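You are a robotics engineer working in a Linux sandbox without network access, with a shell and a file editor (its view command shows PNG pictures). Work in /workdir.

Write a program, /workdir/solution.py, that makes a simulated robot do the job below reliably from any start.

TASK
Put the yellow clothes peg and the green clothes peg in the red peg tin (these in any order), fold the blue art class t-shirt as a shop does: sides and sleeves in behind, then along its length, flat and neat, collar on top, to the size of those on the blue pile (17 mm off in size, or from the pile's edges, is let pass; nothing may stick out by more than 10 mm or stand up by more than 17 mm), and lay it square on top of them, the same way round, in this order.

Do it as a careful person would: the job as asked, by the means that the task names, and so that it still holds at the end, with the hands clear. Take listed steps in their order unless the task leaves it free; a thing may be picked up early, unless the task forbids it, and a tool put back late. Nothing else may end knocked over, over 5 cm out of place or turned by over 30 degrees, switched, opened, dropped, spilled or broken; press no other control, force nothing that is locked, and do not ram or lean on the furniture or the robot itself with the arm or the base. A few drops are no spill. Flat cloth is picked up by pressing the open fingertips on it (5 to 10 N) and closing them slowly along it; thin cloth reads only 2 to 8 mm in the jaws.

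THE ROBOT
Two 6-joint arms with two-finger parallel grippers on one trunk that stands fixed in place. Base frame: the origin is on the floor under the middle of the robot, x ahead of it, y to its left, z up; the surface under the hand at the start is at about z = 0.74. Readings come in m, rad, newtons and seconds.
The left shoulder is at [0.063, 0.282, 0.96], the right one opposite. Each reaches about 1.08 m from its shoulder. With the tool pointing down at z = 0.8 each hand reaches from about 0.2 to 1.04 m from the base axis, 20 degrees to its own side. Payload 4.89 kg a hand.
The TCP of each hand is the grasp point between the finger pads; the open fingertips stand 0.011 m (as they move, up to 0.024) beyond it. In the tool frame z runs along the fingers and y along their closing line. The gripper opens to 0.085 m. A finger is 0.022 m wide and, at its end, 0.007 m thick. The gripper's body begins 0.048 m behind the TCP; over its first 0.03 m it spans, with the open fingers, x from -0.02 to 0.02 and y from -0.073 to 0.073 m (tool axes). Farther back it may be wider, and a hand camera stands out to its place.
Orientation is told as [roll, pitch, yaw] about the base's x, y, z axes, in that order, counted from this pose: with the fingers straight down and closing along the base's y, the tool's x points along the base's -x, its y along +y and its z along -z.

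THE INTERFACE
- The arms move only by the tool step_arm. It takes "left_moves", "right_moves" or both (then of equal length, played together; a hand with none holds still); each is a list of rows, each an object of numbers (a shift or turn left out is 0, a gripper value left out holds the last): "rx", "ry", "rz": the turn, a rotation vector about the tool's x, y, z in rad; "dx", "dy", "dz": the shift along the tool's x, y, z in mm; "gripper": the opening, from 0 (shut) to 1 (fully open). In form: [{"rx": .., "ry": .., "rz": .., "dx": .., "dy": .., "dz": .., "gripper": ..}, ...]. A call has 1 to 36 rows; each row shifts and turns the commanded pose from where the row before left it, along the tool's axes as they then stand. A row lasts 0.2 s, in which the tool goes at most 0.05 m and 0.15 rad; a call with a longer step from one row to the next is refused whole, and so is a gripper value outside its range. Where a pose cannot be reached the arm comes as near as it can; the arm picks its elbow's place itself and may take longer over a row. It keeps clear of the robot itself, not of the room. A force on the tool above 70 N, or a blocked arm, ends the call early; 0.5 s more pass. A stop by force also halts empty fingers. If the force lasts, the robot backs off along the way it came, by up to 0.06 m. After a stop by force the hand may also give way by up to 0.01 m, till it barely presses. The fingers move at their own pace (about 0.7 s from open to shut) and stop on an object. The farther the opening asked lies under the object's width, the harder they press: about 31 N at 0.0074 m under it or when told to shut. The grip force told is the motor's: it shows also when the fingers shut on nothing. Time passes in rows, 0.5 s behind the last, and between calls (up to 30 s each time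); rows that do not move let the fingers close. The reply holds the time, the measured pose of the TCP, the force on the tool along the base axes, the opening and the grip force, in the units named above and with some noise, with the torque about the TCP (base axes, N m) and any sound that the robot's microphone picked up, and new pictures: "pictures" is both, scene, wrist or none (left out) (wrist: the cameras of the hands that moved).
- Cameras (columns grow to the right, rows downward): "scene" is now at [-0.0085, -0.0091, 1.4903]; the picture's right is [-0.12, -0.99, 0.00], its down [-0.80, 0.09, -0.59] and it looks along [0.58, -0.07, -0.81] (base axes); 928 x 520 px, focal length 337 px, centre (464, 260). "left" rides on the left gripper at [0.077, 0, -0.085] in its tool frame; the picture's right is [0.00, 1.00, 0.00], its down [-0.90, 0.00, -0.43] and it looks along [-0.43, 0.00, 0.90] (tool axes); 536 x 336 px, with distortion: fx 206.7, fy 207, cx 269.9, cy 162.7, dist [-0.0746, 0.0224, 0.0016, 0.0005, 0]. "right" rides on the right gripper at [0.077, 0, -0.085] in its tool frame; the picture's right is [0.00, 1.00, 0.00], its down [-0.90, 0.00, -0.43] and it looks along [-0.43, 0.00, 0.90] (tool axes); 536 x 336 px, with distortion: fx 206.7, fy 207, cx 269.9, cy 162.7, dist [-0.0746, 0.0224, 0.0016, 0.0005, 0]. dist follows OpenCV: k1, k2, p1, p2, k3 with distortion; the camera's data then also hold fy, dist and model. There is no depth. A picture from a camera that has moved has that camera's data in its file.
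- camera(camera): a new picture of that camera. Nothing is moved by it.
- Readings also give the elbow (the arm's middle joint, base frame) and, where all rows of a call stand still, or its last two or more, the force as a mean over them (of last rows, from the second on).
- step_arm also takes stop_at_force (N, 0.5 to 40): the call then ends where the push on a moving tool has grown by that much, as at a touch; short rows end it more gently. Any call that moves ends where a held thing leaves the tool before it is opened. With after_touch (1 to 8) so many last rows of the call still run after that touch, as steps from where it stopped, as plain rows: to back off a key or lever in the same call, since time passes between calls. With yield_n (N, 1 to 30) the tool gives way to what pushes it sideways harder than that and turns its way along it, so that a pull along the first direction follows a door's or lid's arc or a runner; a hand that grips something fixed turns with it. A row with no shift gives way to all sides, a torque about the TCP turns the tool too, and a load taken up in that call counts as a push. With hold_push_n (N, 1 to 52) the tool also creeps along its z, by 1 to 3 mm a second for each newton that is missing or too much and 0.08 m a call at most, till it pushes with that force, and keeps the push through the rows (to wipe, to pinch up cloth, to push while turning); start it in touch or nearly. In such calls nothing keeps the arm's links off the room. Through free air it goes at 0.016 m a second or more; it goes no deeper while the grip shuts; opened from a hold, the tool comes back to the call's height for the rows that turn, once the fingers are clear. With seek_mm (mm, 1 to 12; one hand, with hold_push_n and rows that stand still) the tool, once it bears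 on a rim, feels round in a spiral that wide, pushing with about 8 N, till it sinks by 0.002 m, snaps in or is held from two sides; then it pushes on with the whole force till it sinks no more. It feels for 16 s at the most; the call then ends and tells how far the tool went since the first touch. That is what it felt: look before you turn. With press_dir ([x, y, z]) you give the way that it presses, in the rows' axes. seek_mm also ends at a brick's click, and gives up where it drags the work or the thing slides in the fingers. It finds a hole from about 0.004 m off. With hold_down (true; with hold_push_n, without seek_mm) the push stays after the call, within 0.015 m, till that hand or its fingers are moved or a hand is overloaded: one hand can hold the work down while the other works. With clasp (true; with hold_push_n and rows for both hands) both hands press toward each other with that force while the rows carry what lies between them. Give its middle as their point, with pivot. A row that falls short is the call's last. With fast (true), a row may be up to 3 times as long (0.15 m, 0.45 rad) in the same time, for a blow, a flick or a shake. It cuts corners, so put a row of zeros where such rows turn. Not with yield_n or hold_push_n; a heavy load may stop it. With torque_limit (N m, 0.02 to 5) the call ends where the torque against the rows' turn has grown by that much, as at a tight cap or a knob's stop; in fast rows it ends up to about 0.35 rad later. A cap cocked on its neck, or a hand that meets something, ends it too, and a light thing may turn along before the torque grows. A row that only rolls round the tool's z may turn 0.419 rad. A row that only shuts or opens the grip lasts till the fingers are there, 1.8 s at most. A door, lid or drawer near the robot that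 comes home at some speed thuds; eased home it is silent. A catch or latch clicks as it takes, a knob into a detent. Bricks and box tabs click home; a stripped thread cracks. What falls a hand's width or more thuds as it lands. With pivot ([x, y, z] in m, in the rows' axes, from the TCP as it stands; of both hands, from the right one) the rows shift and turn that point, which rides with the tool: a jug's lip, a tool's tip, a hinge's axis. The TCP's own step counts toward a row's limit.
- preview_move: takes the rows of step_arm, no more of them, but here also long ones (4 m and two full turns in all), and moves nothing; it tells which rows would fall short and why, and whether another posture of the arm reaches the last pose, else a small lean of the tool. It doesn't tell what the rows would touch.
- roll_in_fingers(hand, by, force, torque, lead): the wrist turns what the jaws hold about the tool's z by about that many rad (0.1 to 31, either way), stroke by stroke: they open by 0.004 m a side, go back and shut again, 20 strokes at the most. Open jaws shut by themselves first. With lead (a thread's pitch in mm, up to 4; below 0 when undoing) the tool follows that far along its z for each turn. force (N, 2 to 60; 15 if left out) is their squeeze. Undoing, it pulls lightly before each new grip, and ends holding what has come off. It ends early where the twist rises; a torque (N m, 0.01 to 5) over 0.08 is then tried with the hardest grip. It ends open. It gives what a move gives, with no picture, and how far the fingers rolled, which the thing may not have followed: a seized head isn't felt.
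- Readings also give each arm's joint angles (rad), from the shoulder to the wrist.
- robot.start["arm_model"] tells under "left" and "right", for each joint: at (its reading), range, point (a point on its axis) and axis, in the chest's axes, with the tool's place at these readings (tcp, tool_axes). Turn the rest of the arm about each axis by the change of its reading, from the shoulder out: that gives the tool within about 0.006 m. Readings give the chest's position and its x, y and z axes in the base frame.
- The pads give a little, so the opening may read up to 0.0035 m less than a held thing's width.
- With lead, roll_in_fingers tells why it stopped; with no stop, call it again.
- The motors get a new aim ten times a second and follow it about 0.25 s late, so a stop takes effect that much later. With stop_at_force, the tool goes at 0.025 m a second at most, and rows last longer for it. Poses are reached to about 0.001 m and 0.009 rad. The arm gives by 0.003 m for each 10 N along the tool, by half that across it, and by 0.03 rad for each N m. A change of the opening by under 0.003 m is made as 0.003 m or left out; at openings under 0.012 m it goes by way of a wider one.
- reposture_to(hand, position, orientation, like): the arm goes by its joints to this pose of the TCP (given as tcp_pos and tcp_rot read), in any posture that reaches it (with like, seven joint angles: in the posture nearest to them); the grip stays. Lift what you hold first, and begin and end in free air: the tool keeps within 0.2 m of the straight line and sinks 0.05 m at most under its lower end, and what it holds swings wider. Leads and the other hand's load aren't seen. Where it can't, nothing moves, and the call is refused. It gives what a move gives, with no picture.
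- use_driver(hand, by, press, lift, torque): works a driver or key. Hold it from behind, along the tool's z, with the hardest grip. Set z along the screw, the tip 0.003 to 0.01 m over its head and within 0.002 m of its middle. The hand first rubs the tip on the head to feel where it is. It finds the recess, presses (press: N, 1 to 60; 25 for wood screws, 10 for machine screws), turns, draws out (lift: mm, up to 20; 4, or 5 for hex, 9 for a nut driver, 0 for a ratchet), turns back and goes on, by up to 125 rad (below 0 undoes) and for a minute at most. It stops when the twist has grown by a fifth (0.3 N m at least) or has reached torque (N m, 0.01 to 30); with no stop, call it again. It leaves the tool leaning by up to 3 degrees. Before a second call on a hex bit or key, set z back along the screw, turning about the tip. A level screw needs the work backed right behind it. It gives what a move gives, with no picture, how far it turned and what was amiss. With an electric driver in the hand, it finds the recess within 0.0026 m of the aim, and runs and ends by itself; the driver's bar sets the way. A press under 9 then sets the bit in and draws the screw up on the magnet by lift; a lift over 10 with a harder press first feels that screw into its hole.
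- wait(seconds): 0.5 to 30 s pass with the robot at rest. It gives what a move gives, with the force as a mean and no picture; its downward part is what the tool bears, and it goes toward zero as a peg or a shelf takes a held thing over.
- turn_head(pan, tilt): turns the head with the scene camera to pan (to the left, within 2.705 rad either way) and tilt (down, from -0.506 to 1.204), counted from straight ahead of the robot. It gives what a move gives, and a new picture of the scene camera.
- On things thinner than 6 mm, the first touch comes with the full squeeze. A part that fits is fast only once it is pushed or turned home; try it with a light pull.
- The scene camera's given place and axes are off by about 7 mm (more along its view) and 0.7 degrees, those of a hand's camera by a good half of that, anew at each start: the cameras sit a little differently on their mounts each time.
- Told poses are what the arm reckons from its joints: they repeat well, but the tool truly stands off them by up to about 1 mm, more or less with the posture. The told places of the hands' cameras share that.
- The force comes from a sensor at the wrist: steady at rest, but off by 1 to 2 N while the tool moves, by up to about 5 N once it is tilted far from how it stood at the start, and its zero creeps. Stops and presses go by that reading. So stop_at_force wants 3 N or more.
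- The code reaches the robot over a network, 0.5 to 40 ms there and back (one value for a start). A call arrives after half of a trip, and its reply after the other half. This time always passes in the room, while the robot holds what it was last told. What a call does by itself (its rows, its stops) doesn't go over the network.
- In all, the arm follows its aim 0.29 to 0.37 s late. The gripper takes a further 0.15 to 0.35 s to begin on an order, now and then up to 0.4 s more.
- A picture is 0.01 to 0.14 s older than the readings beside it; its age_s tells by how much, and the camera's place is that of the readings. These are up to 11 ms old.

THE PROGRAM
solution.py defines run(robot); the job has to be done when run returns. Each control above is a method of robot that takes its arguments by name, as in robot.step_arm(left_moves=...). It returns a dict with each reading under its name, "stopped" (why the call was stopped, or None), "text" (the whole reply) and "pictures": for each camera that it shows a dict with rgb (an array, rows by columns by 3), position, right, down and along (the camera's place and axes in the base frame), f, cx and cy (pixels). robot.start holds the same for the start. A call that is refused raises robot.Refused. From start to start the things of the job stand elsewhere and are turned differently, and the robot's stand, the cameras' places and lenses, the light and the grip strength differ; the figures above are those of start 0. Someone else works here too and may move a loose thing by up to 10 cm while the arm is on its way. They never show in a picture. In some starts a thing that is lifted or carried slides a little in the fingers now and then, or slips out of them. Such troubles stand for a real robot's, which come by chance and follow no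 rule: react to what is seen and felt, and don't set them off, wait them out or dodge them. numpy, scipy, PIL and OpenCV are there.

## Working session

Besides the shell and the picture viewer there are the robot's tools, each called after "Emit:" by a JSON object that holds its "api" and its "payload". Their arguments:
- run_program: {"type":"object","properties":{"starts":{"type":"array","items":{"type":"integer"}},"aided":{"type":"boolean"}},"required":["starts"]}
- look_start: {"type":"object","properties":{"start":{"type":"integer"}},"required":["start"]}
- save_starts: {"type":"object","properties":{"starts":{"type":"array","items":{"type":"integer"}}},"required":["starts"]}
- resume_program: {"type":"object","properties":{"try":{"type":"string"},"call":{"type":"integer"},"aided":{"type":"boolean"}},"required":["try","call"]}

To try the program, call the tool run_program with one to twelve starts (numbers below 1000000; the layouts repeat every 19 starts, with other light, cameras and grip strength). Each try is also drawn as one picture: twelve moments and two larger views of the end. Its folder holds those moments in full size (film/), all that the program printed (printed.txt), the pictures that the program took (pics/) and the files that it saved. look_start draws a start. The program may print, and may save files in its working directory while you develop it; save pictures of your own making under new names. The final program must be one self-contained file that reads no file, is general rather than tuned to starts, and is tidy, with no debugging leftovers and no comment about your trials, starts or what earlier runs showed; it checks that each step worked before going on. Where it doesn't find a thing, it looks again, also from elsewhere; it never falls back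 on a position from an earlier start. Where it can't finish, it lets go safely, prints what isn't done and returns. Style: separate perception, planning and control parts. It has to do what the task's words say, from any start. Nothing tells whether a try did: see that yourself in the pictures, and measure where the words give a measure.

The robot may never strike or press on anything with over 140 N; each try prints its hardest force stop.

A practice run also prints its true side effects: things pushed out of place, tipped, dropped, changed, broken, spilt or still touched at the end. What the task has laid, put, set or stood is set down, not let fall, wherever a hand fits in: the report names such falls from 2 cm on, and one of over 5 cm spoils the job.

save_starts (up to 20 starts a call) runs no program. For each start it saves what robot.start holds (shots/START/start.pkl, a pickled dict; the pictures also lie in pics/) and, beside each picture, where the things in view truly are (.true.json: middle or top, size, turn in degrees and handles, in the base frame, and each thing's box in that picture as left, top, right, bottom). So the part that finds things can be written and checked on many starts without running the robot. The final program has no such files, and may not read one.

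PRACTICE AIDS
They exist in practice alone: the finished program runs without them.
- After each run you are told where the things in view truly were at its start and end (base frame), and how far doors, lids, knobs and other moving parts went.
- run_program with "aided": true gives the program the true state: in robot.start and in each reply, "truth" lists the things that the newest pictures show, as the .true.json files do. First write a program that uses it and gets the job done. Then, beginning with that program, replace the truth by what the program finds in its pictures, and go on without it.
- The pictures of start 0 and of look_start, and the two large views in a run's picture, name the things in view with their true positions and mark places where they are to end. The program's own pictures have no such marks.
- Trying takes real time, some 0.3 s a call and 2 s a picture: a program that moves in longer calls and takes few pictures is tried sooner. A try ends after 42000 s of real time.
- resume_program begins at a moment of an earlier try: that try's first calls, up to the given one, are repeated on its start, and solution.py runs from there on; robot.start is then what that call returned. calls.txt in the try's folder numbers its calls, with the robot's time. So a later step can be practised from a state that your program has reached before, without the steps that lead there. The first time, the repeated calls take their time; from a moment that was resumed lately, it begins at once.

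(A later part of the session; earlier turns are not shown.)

View /workdir/view/scenes_rest.png

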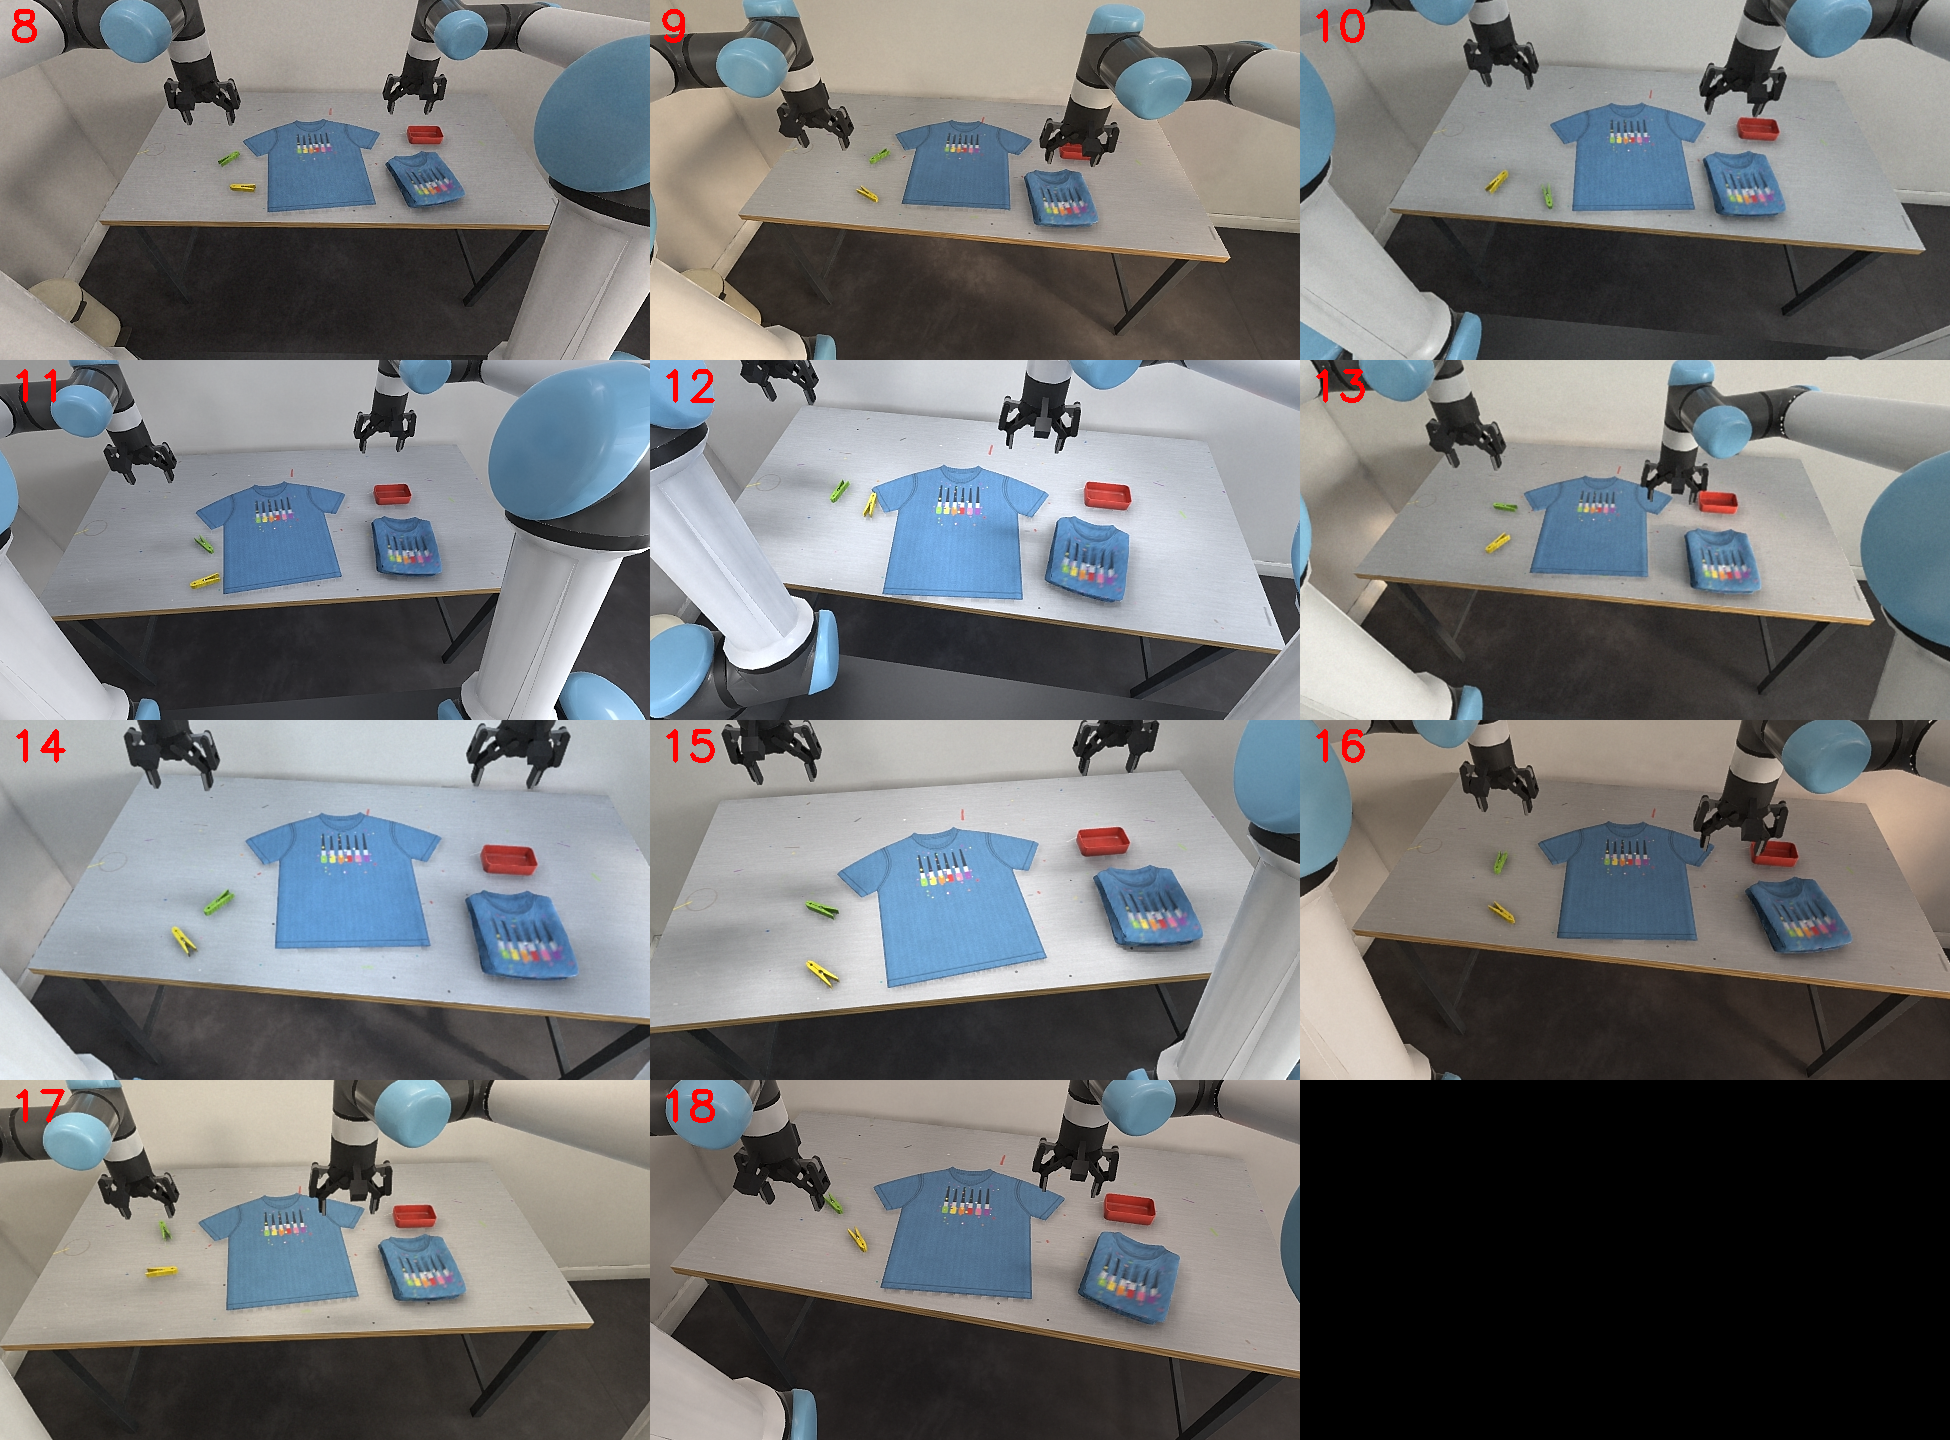

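```bash
mkdir -p /workdir/dev && cd /workdir && cat > dev/base.py <<'E'
import time
import numpy as np
import cv2
from scipy.spatial.transform import Rotation as Rot

R_DOWN = np.diag([-1.0, 1.0, -1.0])
SIDES = ("left", "right")
TABLE = 0.74

def axes(roll=0.0, pitch=0.0, yaw=0.0):
    return Rot.from_euler("xyz", [roll, pitch, yaw]).as_matrix() @ R_DOWN

def V(*a):
    return np.array(a, float)

class Arms:
    def __init__(self, robot):
        self.robot = robot
        self.r = robot.start
        self.t0 = time.time()
    def pose(self, s):
        return np.array(self.r[s + "_tcp_pos"], float), axes(*self.r[s + "_tcp_rot"])
    def log(self, tag):
        r = self.r
        print(f"[{tag}] t={r['clock']:.1f} real={time.time()-self.t0:.0f} stop={r['stopped']}")
        for s in SIDES:
            print("    ", s, r[s + "_tcp_pos"], r[s + "_tcp_rot"], "F", r[s + "_contact_force"], "w", r[s + "_grip_width"], r[s + "_grasp_force"])
    def cloth(self):
        for t in self.r.get("truth", []) or []:
            if "own_corners" in t:
                return t
    def rows(self, s, path):
        p, R = self.pose(s)
        out = []
        for q, Q, g in path:
            d = R.T @ (np.asarray(q) - p) * 1000
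            w = Rot.from_matrix(R.T @ Q).as_rotvec()
            row = dict(dx=float(d[0]), dy=float(d[1]), dz=float(d[2]), rx=float(w[0]), ry=float(w[1]), rz=float(w[2]))
            if g is not None:
                row["gripper"] = float(np.clip(g / 0.085, 0, 1))
            out.append(row)
            p, R = np.asarray(q), Q
        return out
    def play(self, paths, **kw):
        rows = {s: self.rows(s, p) for s, p in paths.items()}
        n = len(next(iter(rows.values())))
        pics = kw.pop("pictures", None)
        for i in range(0, n, 36):
            k = dict(kw)
            if pics and i + 36 >= n:
                k["pictures"] = pics
            self.r = self.robot.step_arm(**{s + "_moves": r[i:i + 36] for s, r in rows.items()}, **k)
            if self.r["stopped"]:
                break
        return self.r
    def through(self, ways, step=0.04, turn=0.13, **kw):
        """ways: side -> list of (p, R or None, grip or None); synchronised piecewise lines"""
        cur = {s: self.pose(s) for s in ways}
        paths = {s: [] for s in ways}
        for k in range(len(next(iter(ways.values())))):
            n = 1
            tg = {}
            for s in ways:
                q, Q, g = ways[s][k]
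                p, R = cur[s]
                q = p if q is None else np.asarray(q, float)
                Q = R if Q is None else Q
                w = Rot.from_matrix(R.T @ Q).as_rotvec()
                tg[s] = (q, Q, g, w)
                n = max(n, int(np.ceil(np.linalg.norm(q - p) / step)), int(np.ceil(np.linalg.norm(w) / turn)))
            for s in ways:
                q, Q, g, w = tg[s]
                p, R = cur[s]
                for i in range(1, n + 1):
                    paths[s].append((p + (q - p) * i / n, R @ Rot.from_rotvec(w * i / n).as_matrix(), g))
                cur[s] = (q, Q)
        return self.play(paths, **kw)
    def go(self, left=None, right=None, **kw):
        ways = {s: [t] for s, t in (("left", left), ("right", right)) if t is not None}
        return self.through(ways, **kw)
    def raw(self, **kw):
        self.r = self.robot.step_arm(**kw)
        return self.r
    def cam(self, c):
        r = self.robot.camera(camera=c)
        return r
E
cat > dev/e1.py <<'E'
def run(robot):
    A = Arms(robot)
    c = A.cloth(); print(c)
    oc = np.array(c["own_corners"]); hem = (oc[0]+oc[1])/2; neck = np.array(c["neck"])
    u = (neck-hem); u[2]=0; u/=np.linalg.norm(u); v = V(-u[1],u[0],0); yaw=np.arctan2(u[1],u[0])
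    P = lambda a,b,z: V(*(hem+a*u+b*v)[:2], TABLE+z)
    # left hand watches from the side
    A.go(left=(P(0.03,0.10,0.15),axes(-0.0,0,yaw),0.04), right=(P(0.03,-0.095,0.15),axes(0,0,yaw),0.04), pictures="both"); A.log("over")
    A.go(left=(P(0.03,0.10,0.04),None,None), right=(P(0.03,-0.095,0.04),None,None)); A.log("near")
    A.raw(left_moves=[dict(dz=3)]*10, right_moves=[dict(dz=3)]*10, stop_at_force=4, pictures="wrist"); A.log("touch"); print(A.r["text"])
    A.raw(left_moves=[{}]*4, right_moves=[{}]*4, hold_push_n=7); A.log("push"); print(A.r["text"])
    g=[dict(gripper=0.04/0.085*(1-i/8)) for i in range(1,9)]+[{}]*2
    A.raw(left_moves=g, right_moves=g, hold_push_n=7, pictures="both"); A.log("pinch"); print(A.r["text"]); print(A.cloth())
    A.go(left=(P(0.03,0.10,0.10),None,None), right=(P(0.03,-0.095,0.10),None,None), step=0.02, pictures="both"); A.log("lift"); print(A.cloth())
    A.go(left=(P(0.10,0.10,0.30),None,None), right=(P(0.10,-0.095,0.30),None,None), step=0.03, pictures="both"); A.log("lift"); print(A.cloth())
    A.go(left=(P(0.20,0.10,0.50),None,None), right=(P(0.20,-0.095,0.50),None,None), step=0.03, pictures="both"); A.log("lift"); print(A.cloth())
E
cat dev/base.py dev/e1.py > solution.py
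```

```text
(no output)
```

Emit:
{"api": "run_program", "payload": {"starts": [0], "aided": true}}

```text
start 0: the program ran to its end; ended at 21 s after 8 calls; force stops 0; side effects: class shirt is still touched; picture: runs/002_start0/film.png
truly, at the start (base frame, m): yellow clothes peg middle [0.54, 0.363, 0.748], turned -123.0 degrees; peg tin top [0.71, -0.445, 0.744], turned -90.0 degrees; green clothes peg middle [0.496, 0.155, 0.748], turned 21.0 degrees; blue art class t-shirt middle [0.606, -0.039, 0.742], its own corners (two of the hem, then the upper outer ends) [[0.358, 0.102, 0.742], [0.393, -0.229, 0.742], [0.747, -0.278, 0.743], [0.694, 0.224, 0.743]], the middle of its top edge [0.808, -0.018, 0.742], 100% lying open; red peg tin middle [0.71, -0.445, 0.757], turned -90.0 degrees; folded blue t-shirt middle [0.494, -0.389, 0.771], turned -82.0 degrees; folded blue t-shirt middle [0.506, -0.379, 0.75], turned -85.0 degrees
truly, at the end (base frame, m): yellow clothes peg middle [0.54, 0.363, 0.748], turned -123.0 degrees; peg tin top [0.71, -0.445, 0.744], turned -90.0 degrees; green clothes peg middle [0.496, 0.155, 0.748], turned 21.0 degrees; blue art class t-shirt middle [0.599, -0.038, 1.032], its own corners (two of the hem, then the upper outer ends) [[0.532, 0.049, 1.176], [0.554, -0.122, 1.164], [0.597, -0.171, 0.885], [0.566, 0.09, 0.893]], the middle of its top edge [0.579, -0.039, 0.835], 17% lying open
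 [-0.01, 0.06, 0.01]
right_grip_width: 0.0047
right_grasp_force: 7.8
right_joint angles: [0.333, 0.354, 0.0, 2.323, 2.681, 1.567, 0.232]
right_elbow: [0.1971, -0.3651, 1.3591]
left joints allow a turn about the tool's z of: [3.665, -2.269]
right joints allow a turn about the tool's z of: [2.793, -3.142]
chest position: [-0.0003, 0.0003, 0.9601]
chest axes: [[1.0, 0.0, 0.0002], [0.0, 1.0, 0.0], [-0.0002, 0.0, 1.0]]
head pan, tilt: [-0.117, 0.942]
{'name': 'blue art class t-shirt', 'centre': [0.602, -0.04, 0.743], 'corners': [[0.36, 0.08, 0.743], [0.391, -0.21, 0.746], [0.742, -0.278, 0.743], [0.686, 0.222, 0.743]], 'top_z': 0.758, 'own_corners': [[0.36, 0.08, 0.743], [0.391, -0.21, 0.746], [0.742, -0.278, 0.743], [0.686, 0.222, 0.743]], 'lies_open': 1.0, 'neck': [0.803, -0.018, 0.742]}
[lift] t=16.8 real=184 stop=None
     left [0.3947, 0.0389, 0.8374] [-0.007, -0.001, 0.103] F [0.6, -4.5, -0.3] w 0.0035 30.9
     right [0.4145, -0.1548, 0.8363] [0.007, -0.002, 0.101] F [-0.5, 4.4, -0.1] w 0.0047 8.0
{'name': 'blue art class t-shirt', 'centre': [0.586, -0.041, 0.757], 'corners': [[0.386, -0.163, 0.802], [0.714, -0.287, 0.743], [0.793, 0.035, 0.743], [0.658, 0.226, 0.743]], 'top_z': 0.825, 'own_corners': [[0.361, 0.032, 0.774], [0.383, -0.147, 0.759], [0.723, -0.278, 0.743], [0.668, 0.22, 0.743]], 'lies_open': 0.93, 'neck': [0.783, -0.02, 0.742]}
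[lift] t=19.1 real=213 stop=None
     left [0.465, 0.0458, 1.0393] [-0.005, -0.002, 0.103] F [0.0, -3.7, -0.6] w 0.0035 30.7
     right [0.4856, -0.1459, 1.04] [0.005, -0.002, 0.101] F [-0.7, 3.9, -0.1] w 0.0047 7.4
{'name': 'blue art class t-shirt', 'centre': [0.542, -0.044, 0.848], 'corners': [[0.532, 0.205, 0.743], [0.583, -0.286, 0.742], [0.619, -0.251, 0.741], [0.554, 0.194, 0.741]], 'top_z': 1.029, 'own_corners': [[0.432, 0.043, 0.975], [0.456, -0.132, 0.964], [0.594, -0.28, 0.741], [0.544, 0.202, 0.741]], 'lies_open': 0.54, 'neck': [0.672, -0.03, 0.742]}
[lift] t=21.5 real=242 stop=None
     left [0.5655, 0.0559, 1.2395] [-0.005, 0.0, 0.103] F [0.1, -3.9, -0.9] w 0.0035 30.6
     right [0.5843, -0.1357, 1.2397] [0.005, 0.0, 0.101] F [-0.2, 4.0, -0.3] w 0.0047 7.5
{'name': 'blue art class t-shirt', 'centre': [0.599, -0.038, 1.032], 'corners': [[0.535, 0.062, 1.209], [0.574, -0.175, 1.151], [0.668, -0.187, 0.886], [0.623, 0.13, 0.891]], 'top_z': 1.228, 'own_corners': [[0.532, 0.049, 1.176], [0.554, -0.122, 1.164], [0.597, -0.171, 0.885], [0.566, 0.09, 0.893]], 'lies_open': 0.17, 'neck': [0.579, -0.039, 0.835]}
```

```bash
cd /workdir; ls runs/002_start0 runs/002_start0/*/; cat runs/002_start0/calls.txt | cut -c1-200; grep -A2 '^\[' runs/002_start0/printed.txt | head -30; grep -v -e joint -e elbow -e chest -e head runs/002_start0/printed.txt | sed -n 8,26p
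```

```text
runs/002_start0:
calls.txt
film
film.png
pics
printed.txt
solution.py

runs/002_start0/film/:
00_0s.png
01_3s.png
02_3s.png
03_15s.png
04_15s.png
05_17s.png
06_17s.png
07_19s.png
08_19s.png
09_21s.png
10_21s.png
11_21s.png

runs/002_start0/pics/:
000_left.json
000_left.png
000_right.json
000_right.png
000_scene.json
000_scene.png
001_left.json
001_left.png
001_right.json
001_right.png
001_scene.json
001_scene.png
003_left.json
003_left.png
003_right.json
003_right.png
005_left.json
005_left.png
005_right.json
005_right.png
005_scene.json
005_scene.png
006_left.json
006_left.png
006_right.json
006_right.png
006_scene.json
006_scene.png
007_left.json
007_left.png
007_right.json
007_right.png
007_scene.json
007_scene.png
008_left.json
008_left.png
008_right.json
008_right.png
008_scene.json
008_scene.png
1 2.6 s step_arm
2 3.9 s step_arm
3 5.9 s step_arm
4 7.4 s step_arm
5 15.3 s step_arm
6 16.8 s step_arm
7 19.1 s step_arm
8 21.5 s step_arm
[over] t=2.6 real=3 stop=None
     left [0.3942, 0.0391, 0.8905] [0.002, 0.0, 0.105] F [0.0, -0.6, -0.1] w 0.0395 0.1
     right [0.4147, -0.1547, 0.8902] [0.002, -0.002, 0.101] F [0.7, -0.6, 0.3] w 0.04 0.0
[near] t=3.9 real=4 stop=None
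     left [0.395, 0.0388, 0.7797] [0.002, 0.002, 0.105] F [0.3, 0.4, 0.5] w 0.0395 0.0
     right [0.4157, -0.155, 0.7799] [0.002, 0.002, 0.101] F [-0.3, 0.1, 0.3] w 0.04 0.1
[touch] t=5.9 real=17 stop=stopped in row 7 (right hand): the force on the tool changed by as much as was asked; the commanded pose now lies on the row's line, as far along as the tool got
     left [0.395, 0.0386, 0.7652] [0.0, 0.0, 0.105] F [-1.3, 0.8, 1.9] w 0.0395 0.2
     right [0.4157, -0.1549, 0.7653] [0.002, 0.002, 0.101] F [-0.1, -0.4, 2.4] w 0.04 0.4
--
[push] t=7.4 real=35 stop=None
     left [0.3952, 0.0385, 0.7646] [0.0, 0.0, 0.105] F [-2.1, 1.4, 7.9] w 0.04 0.9
     right [0.4157, -0.1549, 0.7648] [0.002, 0.0, 0.101] F [-0.8, -0.5, 5.9] w 0.04 0.5
--
[pinch] t=15.3 real=161 stop=None
     left [0.395, 0.0376, 0.7665] [-0.005, -0.005, 0.103] F [0.4, -1.9, 7.1] w 0.0035 31.2
     right [0.4162, -0.1537, 0.7664] [0.005, -0.002, 0.101] F [-0.8, 3.1, 7.5] w 0.0047 7.8
--
[lift] t=16.8 real=184 stop=None
     left [0.3947, 0.0389, 0.8374] [-0.007, -0.001, 0.103] F [0.6, -4.5, -0.3] w 0.0035 30.9
     right [0.4145, -0.1548, 0.8363] [0.007, -0.002, 0.101] F [-0.5, 4.4, -0.1] w 0.0047 8.0
--
[lift] t=19.1 real=213 stop=None
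     left [0.465, 0.0458, 1.0393] [-0.005, -0.002, 0.103] F [0.0, -3.7, -0.6] w 0.0035 30.7
     right [0.4856, -0.1459, 1.04] [0.005, -0.002, 0.101] F [-0.7, 3.9, -0.1] w 0.0047 7.4
--
[lift] t=21.5 real=242 stop=None
     left [0.5655, 0.0559, 1.2395] [-0.005, 0.0, 0.103] F [0.1, -3.9, -0.9] w 0.0035 30.6
     right [0.5843, -0.1357, 1.2397] [0.005, 0.0, 0.101] F [-0.2, 4.0, -0.3] w 0.0047 7.5
[touch] t=5.9 real=17 stop=stopped in row 7 (right hand): the force on the tool changed by as much as was asked; the commanded pose now lies on the row's line, as far along as the tool got
     left [0.395, 0.0386, 0.7652] [0.0, 0.0, 0.105] F [-1.3, 0.8, 1.9] w 0.0395 0.2
     right [0.4157, -0.1549, 0.7653] [0.002, 0.002, 0.101] F [-0.1, -0.4, 2.4] w 0.04 0.4
clock: 5.9
left_tcp_pos: [0.395, 0.0386, 0.7652]
left_tcp_rot: [0.0, 0.0, 0.105]
left_contact_force: [-1.3, 0.8, 1.9]
left_ft_torque: [-0.06, -0.12, 0.0]
left_grip_width: 0.0395
left_grasp_force: 0.2
right_tcp_pos: [0.4157, -0.1549, 0.7653]
right_tcp_rot: [0.002, 0.002, 0.101]
right_contact_force: [-0.1, -0.4, 2.4]
right_ft_torque: [0.03, 0.03, 0.01]
right_grip_width: 0.04
right_grasp_force: 0.4
stopped in row 7 (right hand): the force on the tool changed by as much as was asked; the commanded pose now lies on the row's line, as far along as the tool got
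[push] t=7.4 real=35 stop=None
     left [0.3952, 0.0385, 0.7646] [0.0, 0.0, 0.105] F [-2.1, 1.4, 7.9] w 0.04 0.9
```

View /workdir/runs/002_start0/film.png

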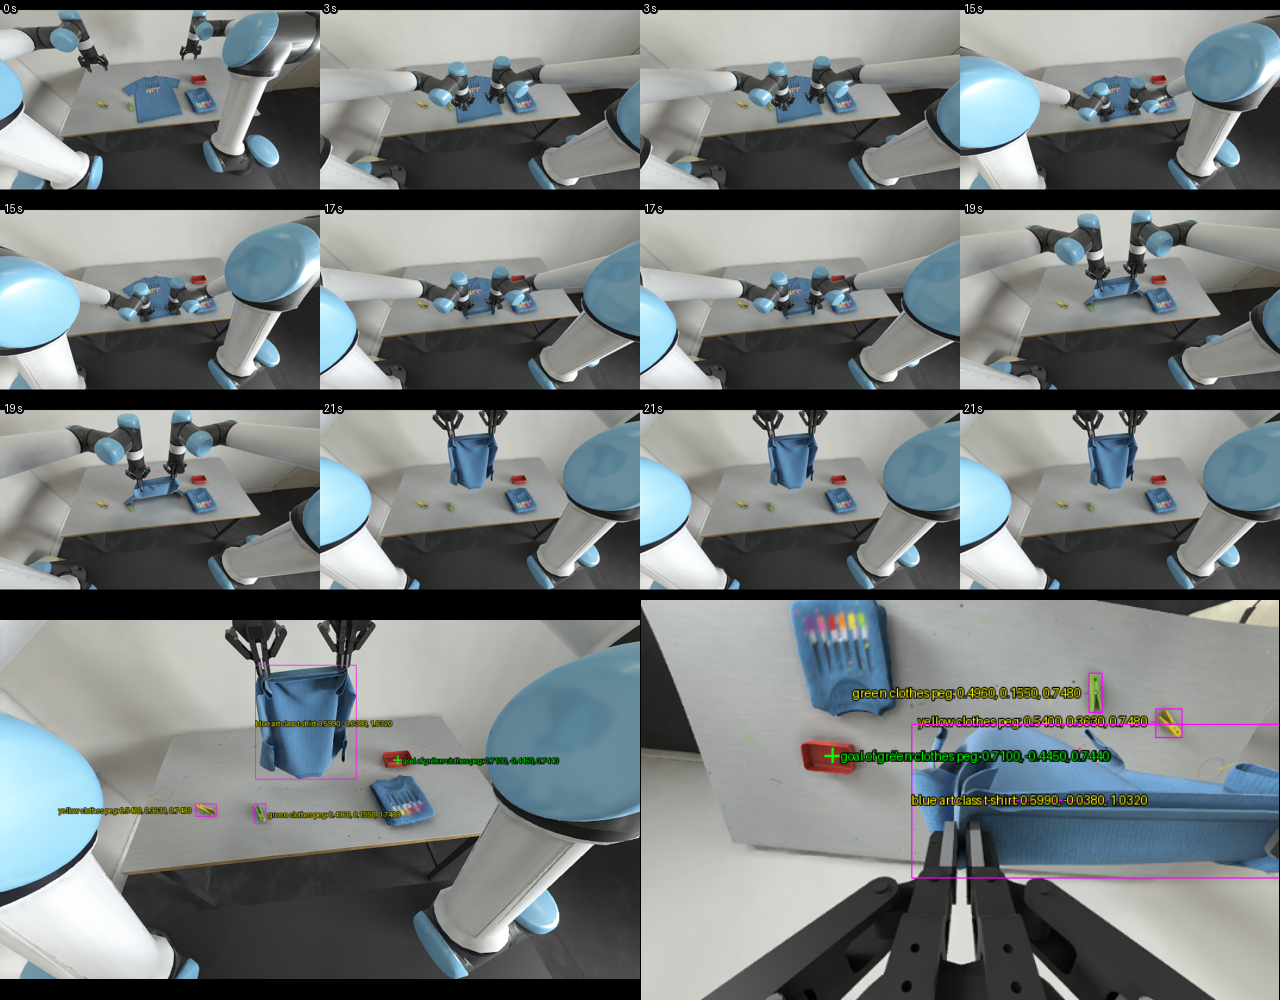

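```bash
cd /workdir; cat > dev/mont.py <<'E'
import sys, cv2, numpy as np
# usage: mont.py out cols scale file[:x0,y0,x1,y1] ...
out, cols, W = sys.argv[1], int(sys.argv[2]), int(sys.argv[3])
ims=[]
for a in sys.argv[4:]:
    f,_,c=a.partition(':')
    im=cv2.imread(f)
    if im is None: print('missing',f); continue
    if c:
        x0,y0,x1,y1=map(int,c.split(',')); im=im[y0:y1,x0:x1]
    im=cv2.resize(im,(W,int(im.shape[0]*W/im.shape[1])),interpolation=cv2.INTER_CUBIC if W>im.shape[1] else cv2.INTER_AREA)
    cv2.putText(im,f.split('/')[-1][:-4],(4,16),0,0.55,(0,0,255),2)
    ims.append(im)
rows=[]
for i in range(0,len(ims),cols):
    r=ims[i:i+cols]; H=max(x.shape[0] for x in r)
    r=[np.pad(x,((0,H-x.shape[0]),(0,0),(0,0))) for x in r]
    r=np.hstack(r); rows.append(np.pad(r,((0,0),(0,cols*W-r.shape[1]),(0,0))))
cv2.imwrite(out,np.vstack(rows))
E
P=runs/002_start0/pics; python3 dev/mont.py view/a.png 3 536 $P/003_left.png $P/005_left.png $P/005_right.png $P/006_left.png $P/006_right.png $P/006_scene.png:320,150,620,340 $P/007_scene.png:300,100,620,340 $P/008_scene.png:320,30,600,240 $P/008_left.png
```

```text
(no output)
```

View /workdir/view/a.png

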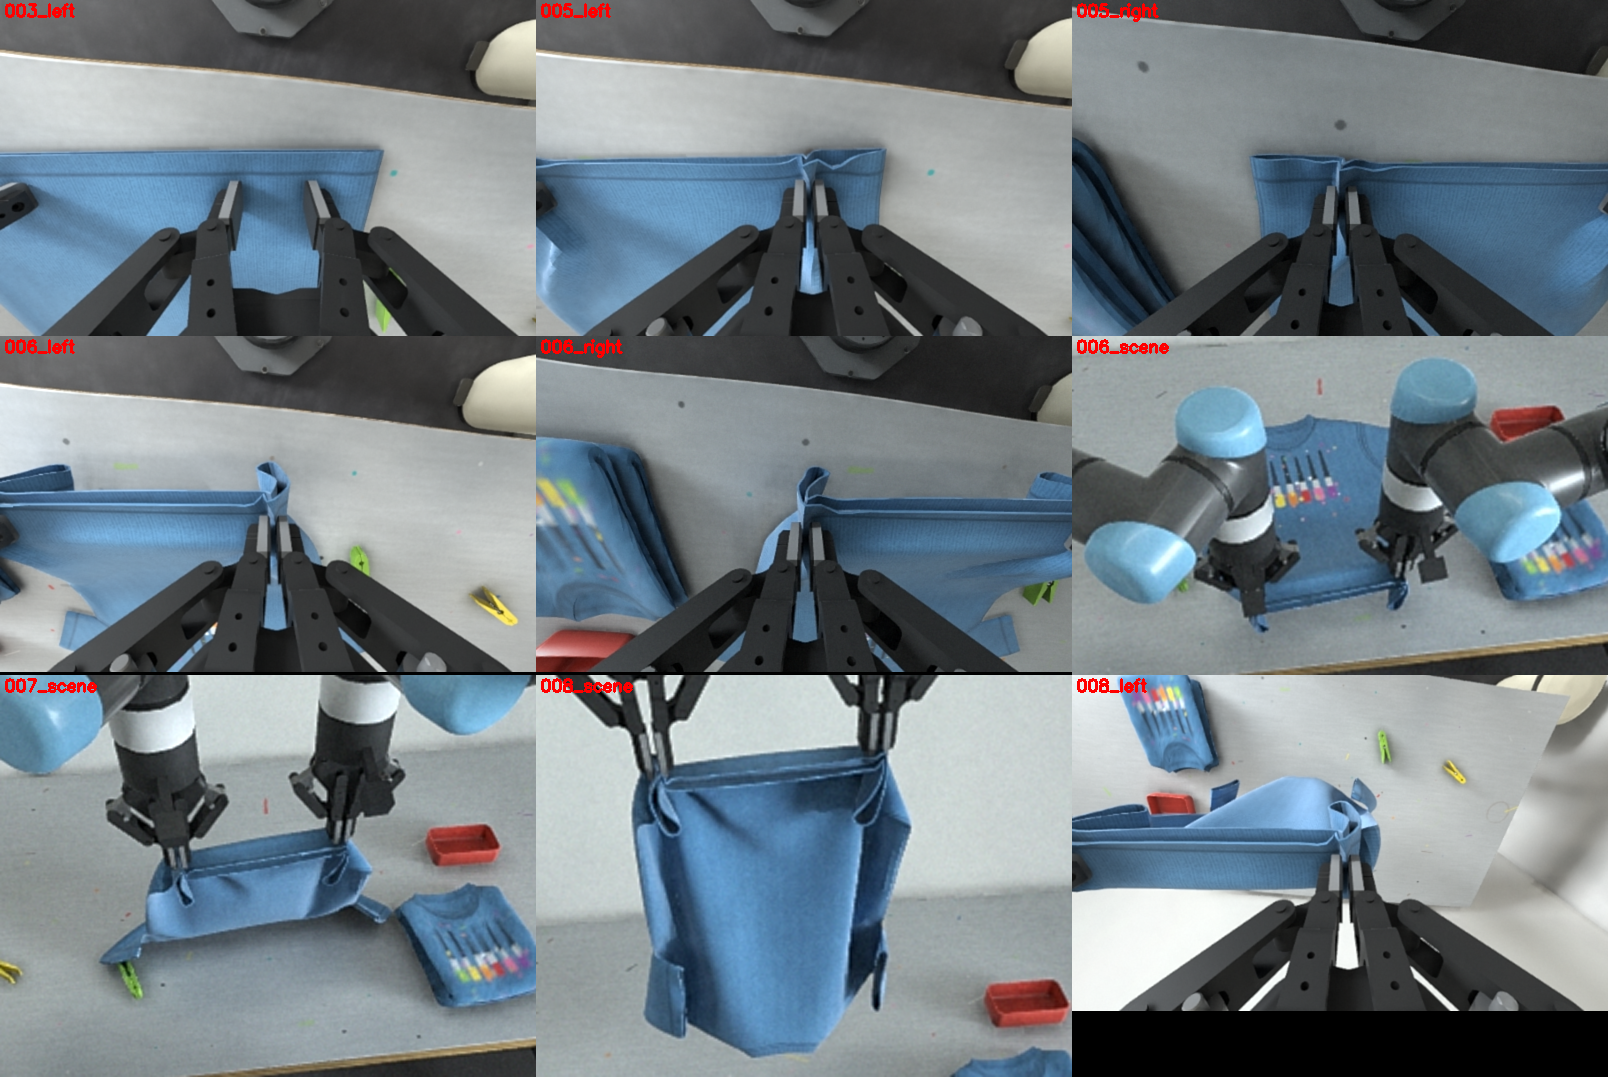

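```bash
cd /workdir; cat > dev/viz.py <<'E'
import json, cv2, numpy as np
def load(path):
    d=json.load(open(path.replace('.png','.json')))
    d={k:(np.array(v) if isinstance(v,list) else v) for k,v in d.items()}
    d['rgb']=cv2.imread(path)[:,:,::-1]
    return d
def project(c,P):
    q=P-c['position']
    z=q@c['along']; x=q@c['right']/z; y=q@c['down']/z
    if 'dist' in c:
        k1,k2,p1,p2,k3=c['dist']; r2=x*x+y*y; k=1+k1*r2+k2*r2*r2+k3*r2**3
        x,y=x*k+2*p1*x*y+p2*(r2+2*x*x), y*k+p1*(r2+2*y*y)+2*p2*x*y
    u=c['f']*x+c['cx']; v=c.get('fy',c['f'])*y+c['cy']
    u=np.where(z>0.01,u,-9); return u,v
def top(c,origin,yaw,a0,a1,b0,b1,z,res=0.001,grid=0.05):
    """image up = +a, image left = +b"""
    a=np.arange(a1,a0,-res); b=np.arange(b1,b0,-res)
    B,A=np.meshgrid(b,a)
    u=np.array([np.cos(yaw),np.sin(yaw)]); v=np.array([-u[1],u[0]])
    P=np.dstack([origin[0]+A*u[0]+B*v[0],origin[1]+A*u[1]+B*v[1],np.full_like(A,z)])
    U,Vv=project(c,P)
    im=cv2.remap(np.ascontiguousarray(c['rgb'][:,:,::-1]),U.astype(np.float32),Vv.astype(np.float32),cv2.INTER_CUBIC)
    if grid:
        ov=im.copy()
        for g in np.arange(np.ceil(a0/grid),a1/grid)*grid:
            y=int(round((a1-g)/res)); cv2.line(ov,(0,y),(im.shape[1],y),(0,255,255),1); cv2.putText(im,'%d'%round(g*1000),(2,y-2),0,0.4,(0,0,255),1); cv2.putText(ov,'%d'%round(g*1000),(2,y-2),0,0.4,(0,0,255),1)
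        for g in np.arange(np.ceil(b0/grid),b1/grid)*grid:
            x=int(round((b1-g)/res)); cv2.line(ov,(x,0),(x,im.shape[0]),(0,255,255),1); cv2.putText(im,'%d'%round(g*1000),(x+2,12),0,0.4,(0,0,255),1); cv2.putText(ov,'%d'%round(g*1000),(x+2,12),0,0.4,(0,0,255),1)
        im=cv2.addWeighted(im,0.75,ov,0.25,0)
    return im
E
python3 - <<'E'
import sys; sys.path.insert(0,'dev')
from viz import *
s=15
t=json.load(open(f'shots/{s}/pics/000_scene.true.json'))['things']
sh=[x for x in t if 'own_corners' in x][0]; oc=np.array(sh['own_corners']); hem=(oc[0]+oc[1])/2; u=np.array(sh['neck'])-hem; yaw=np.arctan2(u[1],u[0])
v=np.array([-np.sin(yaw),np.cos(yaw)]); u=np.array([np.cos(yaw),np.sin(yaw)])
print([( round((p-hem)[:2]@u,3), round((p-hem)[:2]@v,3)) for p in oc])
a=top(load(f'shots/{s}/pics/000_scene.png'),hem,yaw,-0.12,0.5,-0.32,0.32,0.742,0.001)
c=load('runs/002_start0/pics/001_right.png')
b=top(load('runs/002_start0/pics/008_right.png'),(0.494,-0.389),np.radians(8),-0.155,0.155,-0.14,0.14,0.778,0.0005)
b2=top(load('shots/3/pics/000_right.png'),(0.627,-0.307),np.radians(-3),-0.155,0.155,-0.14,0.14,0.778,0.0005)
cv2.imwrite('view/a.png',np.hstack([a[:620],b[:620],b2[:620]]))
E
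```

```text
[(np.float64(-0.0), np.float64(0.166)), (np.float64(0.0), np.float64(-0.166)), (np.float64(0.347), np.float64(-0.252)), (np.float64(0.347), np.float64(0.253))]
```

View /workdir/view/a.png

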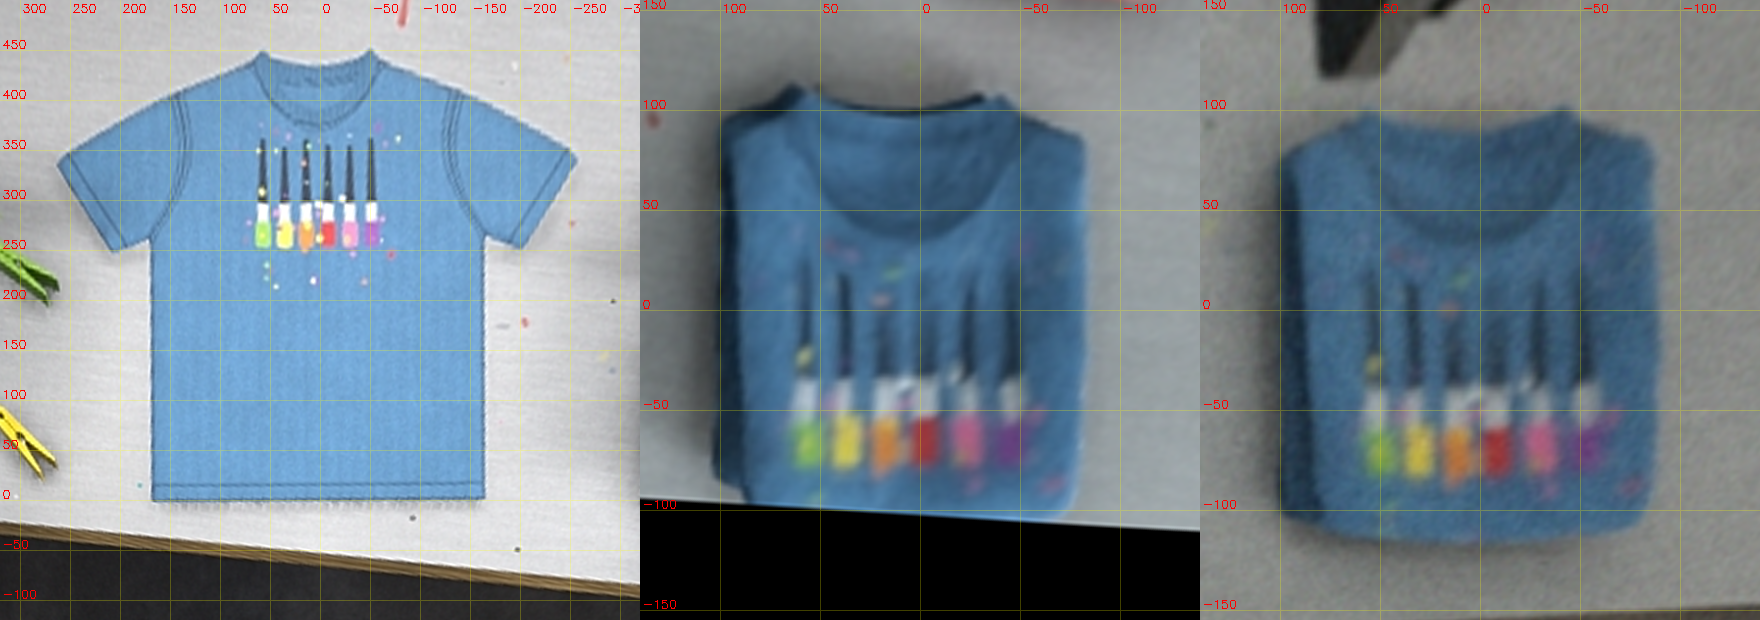

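```bash
cd /workdir; cat >> dev/base.py <<'E'

def frame(heading):
    return V(np.cos(heading), np.sin(heading), 0), V(-np.sin(heading), np.cos(heading), 0)
Z = V(0, 0, 1)
def rotm(axis, ang):
    return Rot.from_rotvec(np.asarray(axis) * ang).as_matrix()
def tcp_of(tip, R, reach=0.024):
    return np.asarray(tip) - reach * R[:, 2]
def short(c):
    if c is None: return None
    return {k: c[k] for k in c if k != "name"}
E
cat > dev/e2.py <<'E'
DRY = True
def run(robot):
    A = Arms(robot)
    c = A.cloth(); print(c)
    oc = np.array(c["own_corners"]); hem = (oc[0]+oc[1])/2; neck = np.array(c["neck"]); hem[2]=TABLE + (0.06 if DRY else 0)
    h0 = np.arctan2(*(neck-hem)[[1,0]])
    B1 = 0.095; AS = dict(right=0.022, left=0.398); OPEN=0.036
    u,v = frame(h0)
    mid0 = hem + 0.21*u + B1*v
    def pose(mid, h, d, z, roll=0.0, stretch=0.0):
        u,v = frame(h); R = axes(roll,0,h)
        return {s:(tcp_of(mid+(AS[s]-0.21+np.sign(AS[s]-0.21)*stretch/2)*u+d*v+z*Z,R),R,None) for s in SIDES}
    def thr(ps, **kw):
        A.through({s:[p[s] for p in ps] for s in SIDES}, **kw)
        print("   err", {s: np.round((A.pose(s)[0]-ps[-1][s][0])*1000,1).tolist() for s in SIDES}); 
        if A.r["stopped"] or "short" in A.r["text"]: print(A.r["text"])
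    def withg(p,g): return {s:(p[s][0],p[s][1],g) for s in p}
    thr([withg(pose(mid0,h0,0,0.15),OPEN), pose(mid0,h0,0,0.012)], pictures="wrist"); A.log("over")
    if not DRY:
        thr([pose(mid0,h0,0,0.001)], step=0.006)
        A.raw(left_moves=[{}]*2, right_moves=[{}]*2, hold_push_n=7); A.log("push")
        g=[dict(gripper=OPEN/0.085*(1-i/4)) for i in range(1,5)]
        A.raw(left_moves=g, right_moves=g, hold_push_n=7, pictures="wrist"); A.log("pinch"); print(short(A.cloth()))
    thr([pose(mid0,h0,-0.01,0.05), pose(mid0,h0,-0.05,0.15), pose(mid0,h0,-0.12,0.26), pose(mid0,h0,-0.15,0.36)], step=0.035, pictures="both"); A.log("lift"); print(short(A.cloth()))
    h1 = np.radians(70); u1,v1 = frame(h1)
    centre = V(0.68,0.20,hem[2]); W=0.186
    f2 = centre - W/2*v1   # line of the second fold
    n=8
    m0 = mid0-0.15*v; m1 = f2+0.19*v1
    thr([pose(m0+(m1-m0)*i/n,h0+(h1-h0)*i/n,0,0.36) for i in range(1,n+1)], step=0.035, pictures="both"); A.log("turned"); print(short(A.cloth()))
    thr([pose(f2,h1,0.15,0.325), pose(f2,h1,0.05,0.24), pose(f2,h1,-0.03,0.165)], step=0.025, pictures="both"); A.log("flap2"); print(short(A.cloth()))
    thr([pose(f2,h1,0.02,0.155,-0.15), pose(f2,h1,0.06,0.115,-0.4), pose(f2,h1,0.085,0.075,-0.7)], step=0.02, pictures="both"); A.log("over2"); print(short(A.cloth()))
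    thr([pose(f2,h1,0.11,0.055,-0.85), pose(f2,h1,0.145,0.03,-0.85), pose(f2,h1,0.168,0.013,-0.85)], step=0.02, pictures="both"); A.log("laid"); print(short(A.cloth()))
    thr([withg(pose(f2,h1,0.172,0.018,-0.85),0.018)]*4, step=0.02, pictures="wrist"); A.log("opened")
    thr([pose(f2,h1,0.205,0.022,-0.85), pose(f2,h1,0.23,0.10,-0.6), pose(f2,h1,0.20,0.25,0)], step=0.03, pictures="both"); A.log("away"); print(short(A.cloth()))
E
cat dev/base.py dev/e2.py > solution.py
```

```text
(no output)
```

Emit:
{"api": "run_program", "payload": {"starts": [5], "aided": true}}

```text
start 5: the program ran to its end; ended at 19 s after 8 calls; force stops 0; side effects: none; picture: runs/003_start5/film.png
truly, at the start (base frame, m): yellow clothes peg middle [0.629, 0.566, 0.748], turned -178.0 degrees; peg tin top [0.81, -0.245, 0.744], turned -90.0 degrees; green clothes peg middle [0.861, 0.486, 0.748], turned 175.0 degrees; blue art class t-shirt middle [0.756, 0.175, 0.742], its own corners (two of the hem, then the upper outer ends) [[0.505, 0.309, 0.742], [0.549, -0.021, 0.742], [0.903, -0.06, 0.743], [0.836, 0.44, 0.743]], the middle of its top edge [0.957, 0.202, 0.742], 100% lying open; folded blue t-shirt middle [0.58, -0.187, 0.771], turned -97.0 degrees; folded blue t-shirt middle [0.59, -0.191, 0.75], turned -100.0 degrees
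truly, at the end (base frame, m): yellow clothes peg middle [0.629, 0.566, 0.748], turned -178.0 degrees; peg tin top [0.81, -0.245, 0.744], turned -90.0 degrees; green clothes peg middle [0.861, 0.486, 0.748], turned 175.0 degrees; blue art class t-shirt middle [0.756, 0.175, 0.742], its own corners (two of the hem, then the upper outer ends) [[0.505, 0.309, 0.742], [0.549, -0.021, 0.742], [0.903, -0.06, 0.743], [0.836, 0.44, 0.743]], the middle of its top edge [0.957, 0.202, 0.742], 100% lying open; folded blue t-shirt middle [0.58, -0.187, 0.771], turned -97.0 degrees; folded blue t-shirt middle [0.59, -0.191, 0.75], turned -100.0 degrees
42, 0.9892] [-0.004, 0.002, 1.222] F [0.0, -0.1, 0.7] w 0.036 0.1
     right [0.7321, -0.0182, 0.9884] [0.0, -0.002, 1.227] F [-0.1, 0.1, 0.8] w 0.0356 0.1
{'centre': [0.756, 0.175, 0.742], 'corners': [[0.505, 0.309, 0.742], [0.549, -0.021, 0.742], [0.903, -0.06, 0.743], [0.836, 0.44, 0.743]], 'top_z': 0.748, 'own_corners': [[0.505, 0.309, 0.742], [0.549, -0.021, 0.742], [0.903, -0.06, 0.743], [0.836, 0.44, 0.743]], 'lies_open': 1.0, 'neck': [0.957, 0.202, 0.742]}
   err {'left': [0.0, 0.1, -0.4], 'right': [0.3, 0.0, 0.4]}
[over2] t=12.8 real=13 stop=None
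     left [0.7373, 0.3793, 0.893] [-0.703, -0.005, 1.226] F [0.9, -0.9, 0.2] w 0.036 0.1
     right [0.609, 0.0259, 0.8938] [-0.698, -0.002, 1.223] F [-0.1, -0.5, 3.8] w 0.0356 0.1
{'centre': [0.756, 0.175, 0.742], 'corners': [[0.505, 0.309, 0.742], [0.549, -0.021, 0.742], [0.903, -0.06, 0.743], [0.836, 0.44, 0.743]], 'top_z': 0.748, 'own_corners': [[0.505, 0.309, 0.742], [0.549, -0.021, 0.742], [0.903, -0.06, 0.743], [0.836, 0.44, 0.743]], 'lies_open': 1.0, 'neck': [0.957, 0.202, 0.742]}
   err {'left': [-0.8, 0.3, -0.0], 'right': [-0.8, 0.2, -0.3]}
[laid] t=14.9 real=15 stop=None
     left [0.6561, 0.4088, 0.8288] [-0.848, 0.0, 1.218] F [1.0, -1.8, -0.3] w 0.036 0.1
     right [0.5275, 0.0554, 0.8285] [-0.851, 0.003, 1.218] F [0.3, -0.3, 4.2] w 0.0356 0.0
{'centre': [0.756, 0.175, 0.742], 'corners': [[0.505, 0.309, 0.742], [0.549, -0.021, 0.742], [0.903, -0.06, 0.743], [0.836, 0.44, 0.743]], 'top_z': 0.748, 'own_corners': [[0.505, 0.309, 0.742], [0.549, -0.021, 0.742], [0.903, -0.06, 0.743], [0.836, 0.44, 0.743]], 'lies_open': 1.0, 'neck': [0.957, 0.202, 0.742]}
   err {'left': [1.2, -0.3, 0.2], 'right': [1.1, -0.6, -0.2]}
[opened] t=16.4 real=17 stop=None
     left [0.6543, 0.4095, 0.834] [-0.848, 0.0, 1.218] F [1.0, -1.6, -0.5] w 0.018 0.0
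     right [0.5256, 0.0559, 0.8336] [-0.85, 0.003, 1.227] F [0.1, -0.3, 3.5] w 0.0176 0.0
   err {'left': [-1.3, 0.9, 0.3], 'right': [-0.8, -0.5, 0.3]}
[away] t=19.5 real=20 stop=None
     left [0.6425, 0.4142, 1.0743] [-0.004, 0.003, 1.227] F [0.1, 0.2, 0.1] w 0.018 0.0
     right [0.5144, 0.0594, 1.0743] [0.0, -0.003, 1.218] F [0.2, 0.6, -0.2] w 0.0176 0.1
{'centre': [0.756, 0.175, 0.742], 'corners': [[0.505, 0.309, 0.742], [0.549, -0.021, 0.742], [0.903, -0.06, 0.743], [0.836, 0.44, 0.743]], 'top_z': 0.748, 'own_corners': [[0.505, 0.309, 0.742], [0.549, -0.021, 0.742], [0.903, -0.06, 0.743], [0.836, 0.44, 0.743]], 'lies_open': 1.0, 'neck': [0.957, 0.202, 0.742]}
```

```bash
cd /workdir; cat >> dev/base.py <<'E'

import builtins
def print(*a):
    with open("log.txt", "a") as f:
        builtins.print(*a, file=f)
E
sed -i 's/^DRY = True/DRY = False/' dev/e2.py; cat dev/base.py dev/e2.py > solution.py; grep -e err -e short runs/003_start5/printed.txt | head -4
```

```text
   err {'left': [-5.7, 3.8, 140.1], 'right': [-0.8, -0.7, 137.9]}
left hand out of reach, approached as far as the arm can: row 11 (row 11: the arm would meet the other arm; short by 0.007 m and 0.0 rad)
   err {'left': [-24.7, 151.9, -218.5], 'right': [-19.9, 147.2, -220.2]}
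left hand out of reach, approached as far as the arm can: row 1 (row 1: the arm would meet the other arm; short by 0.024 m and 0.0 rad)
```

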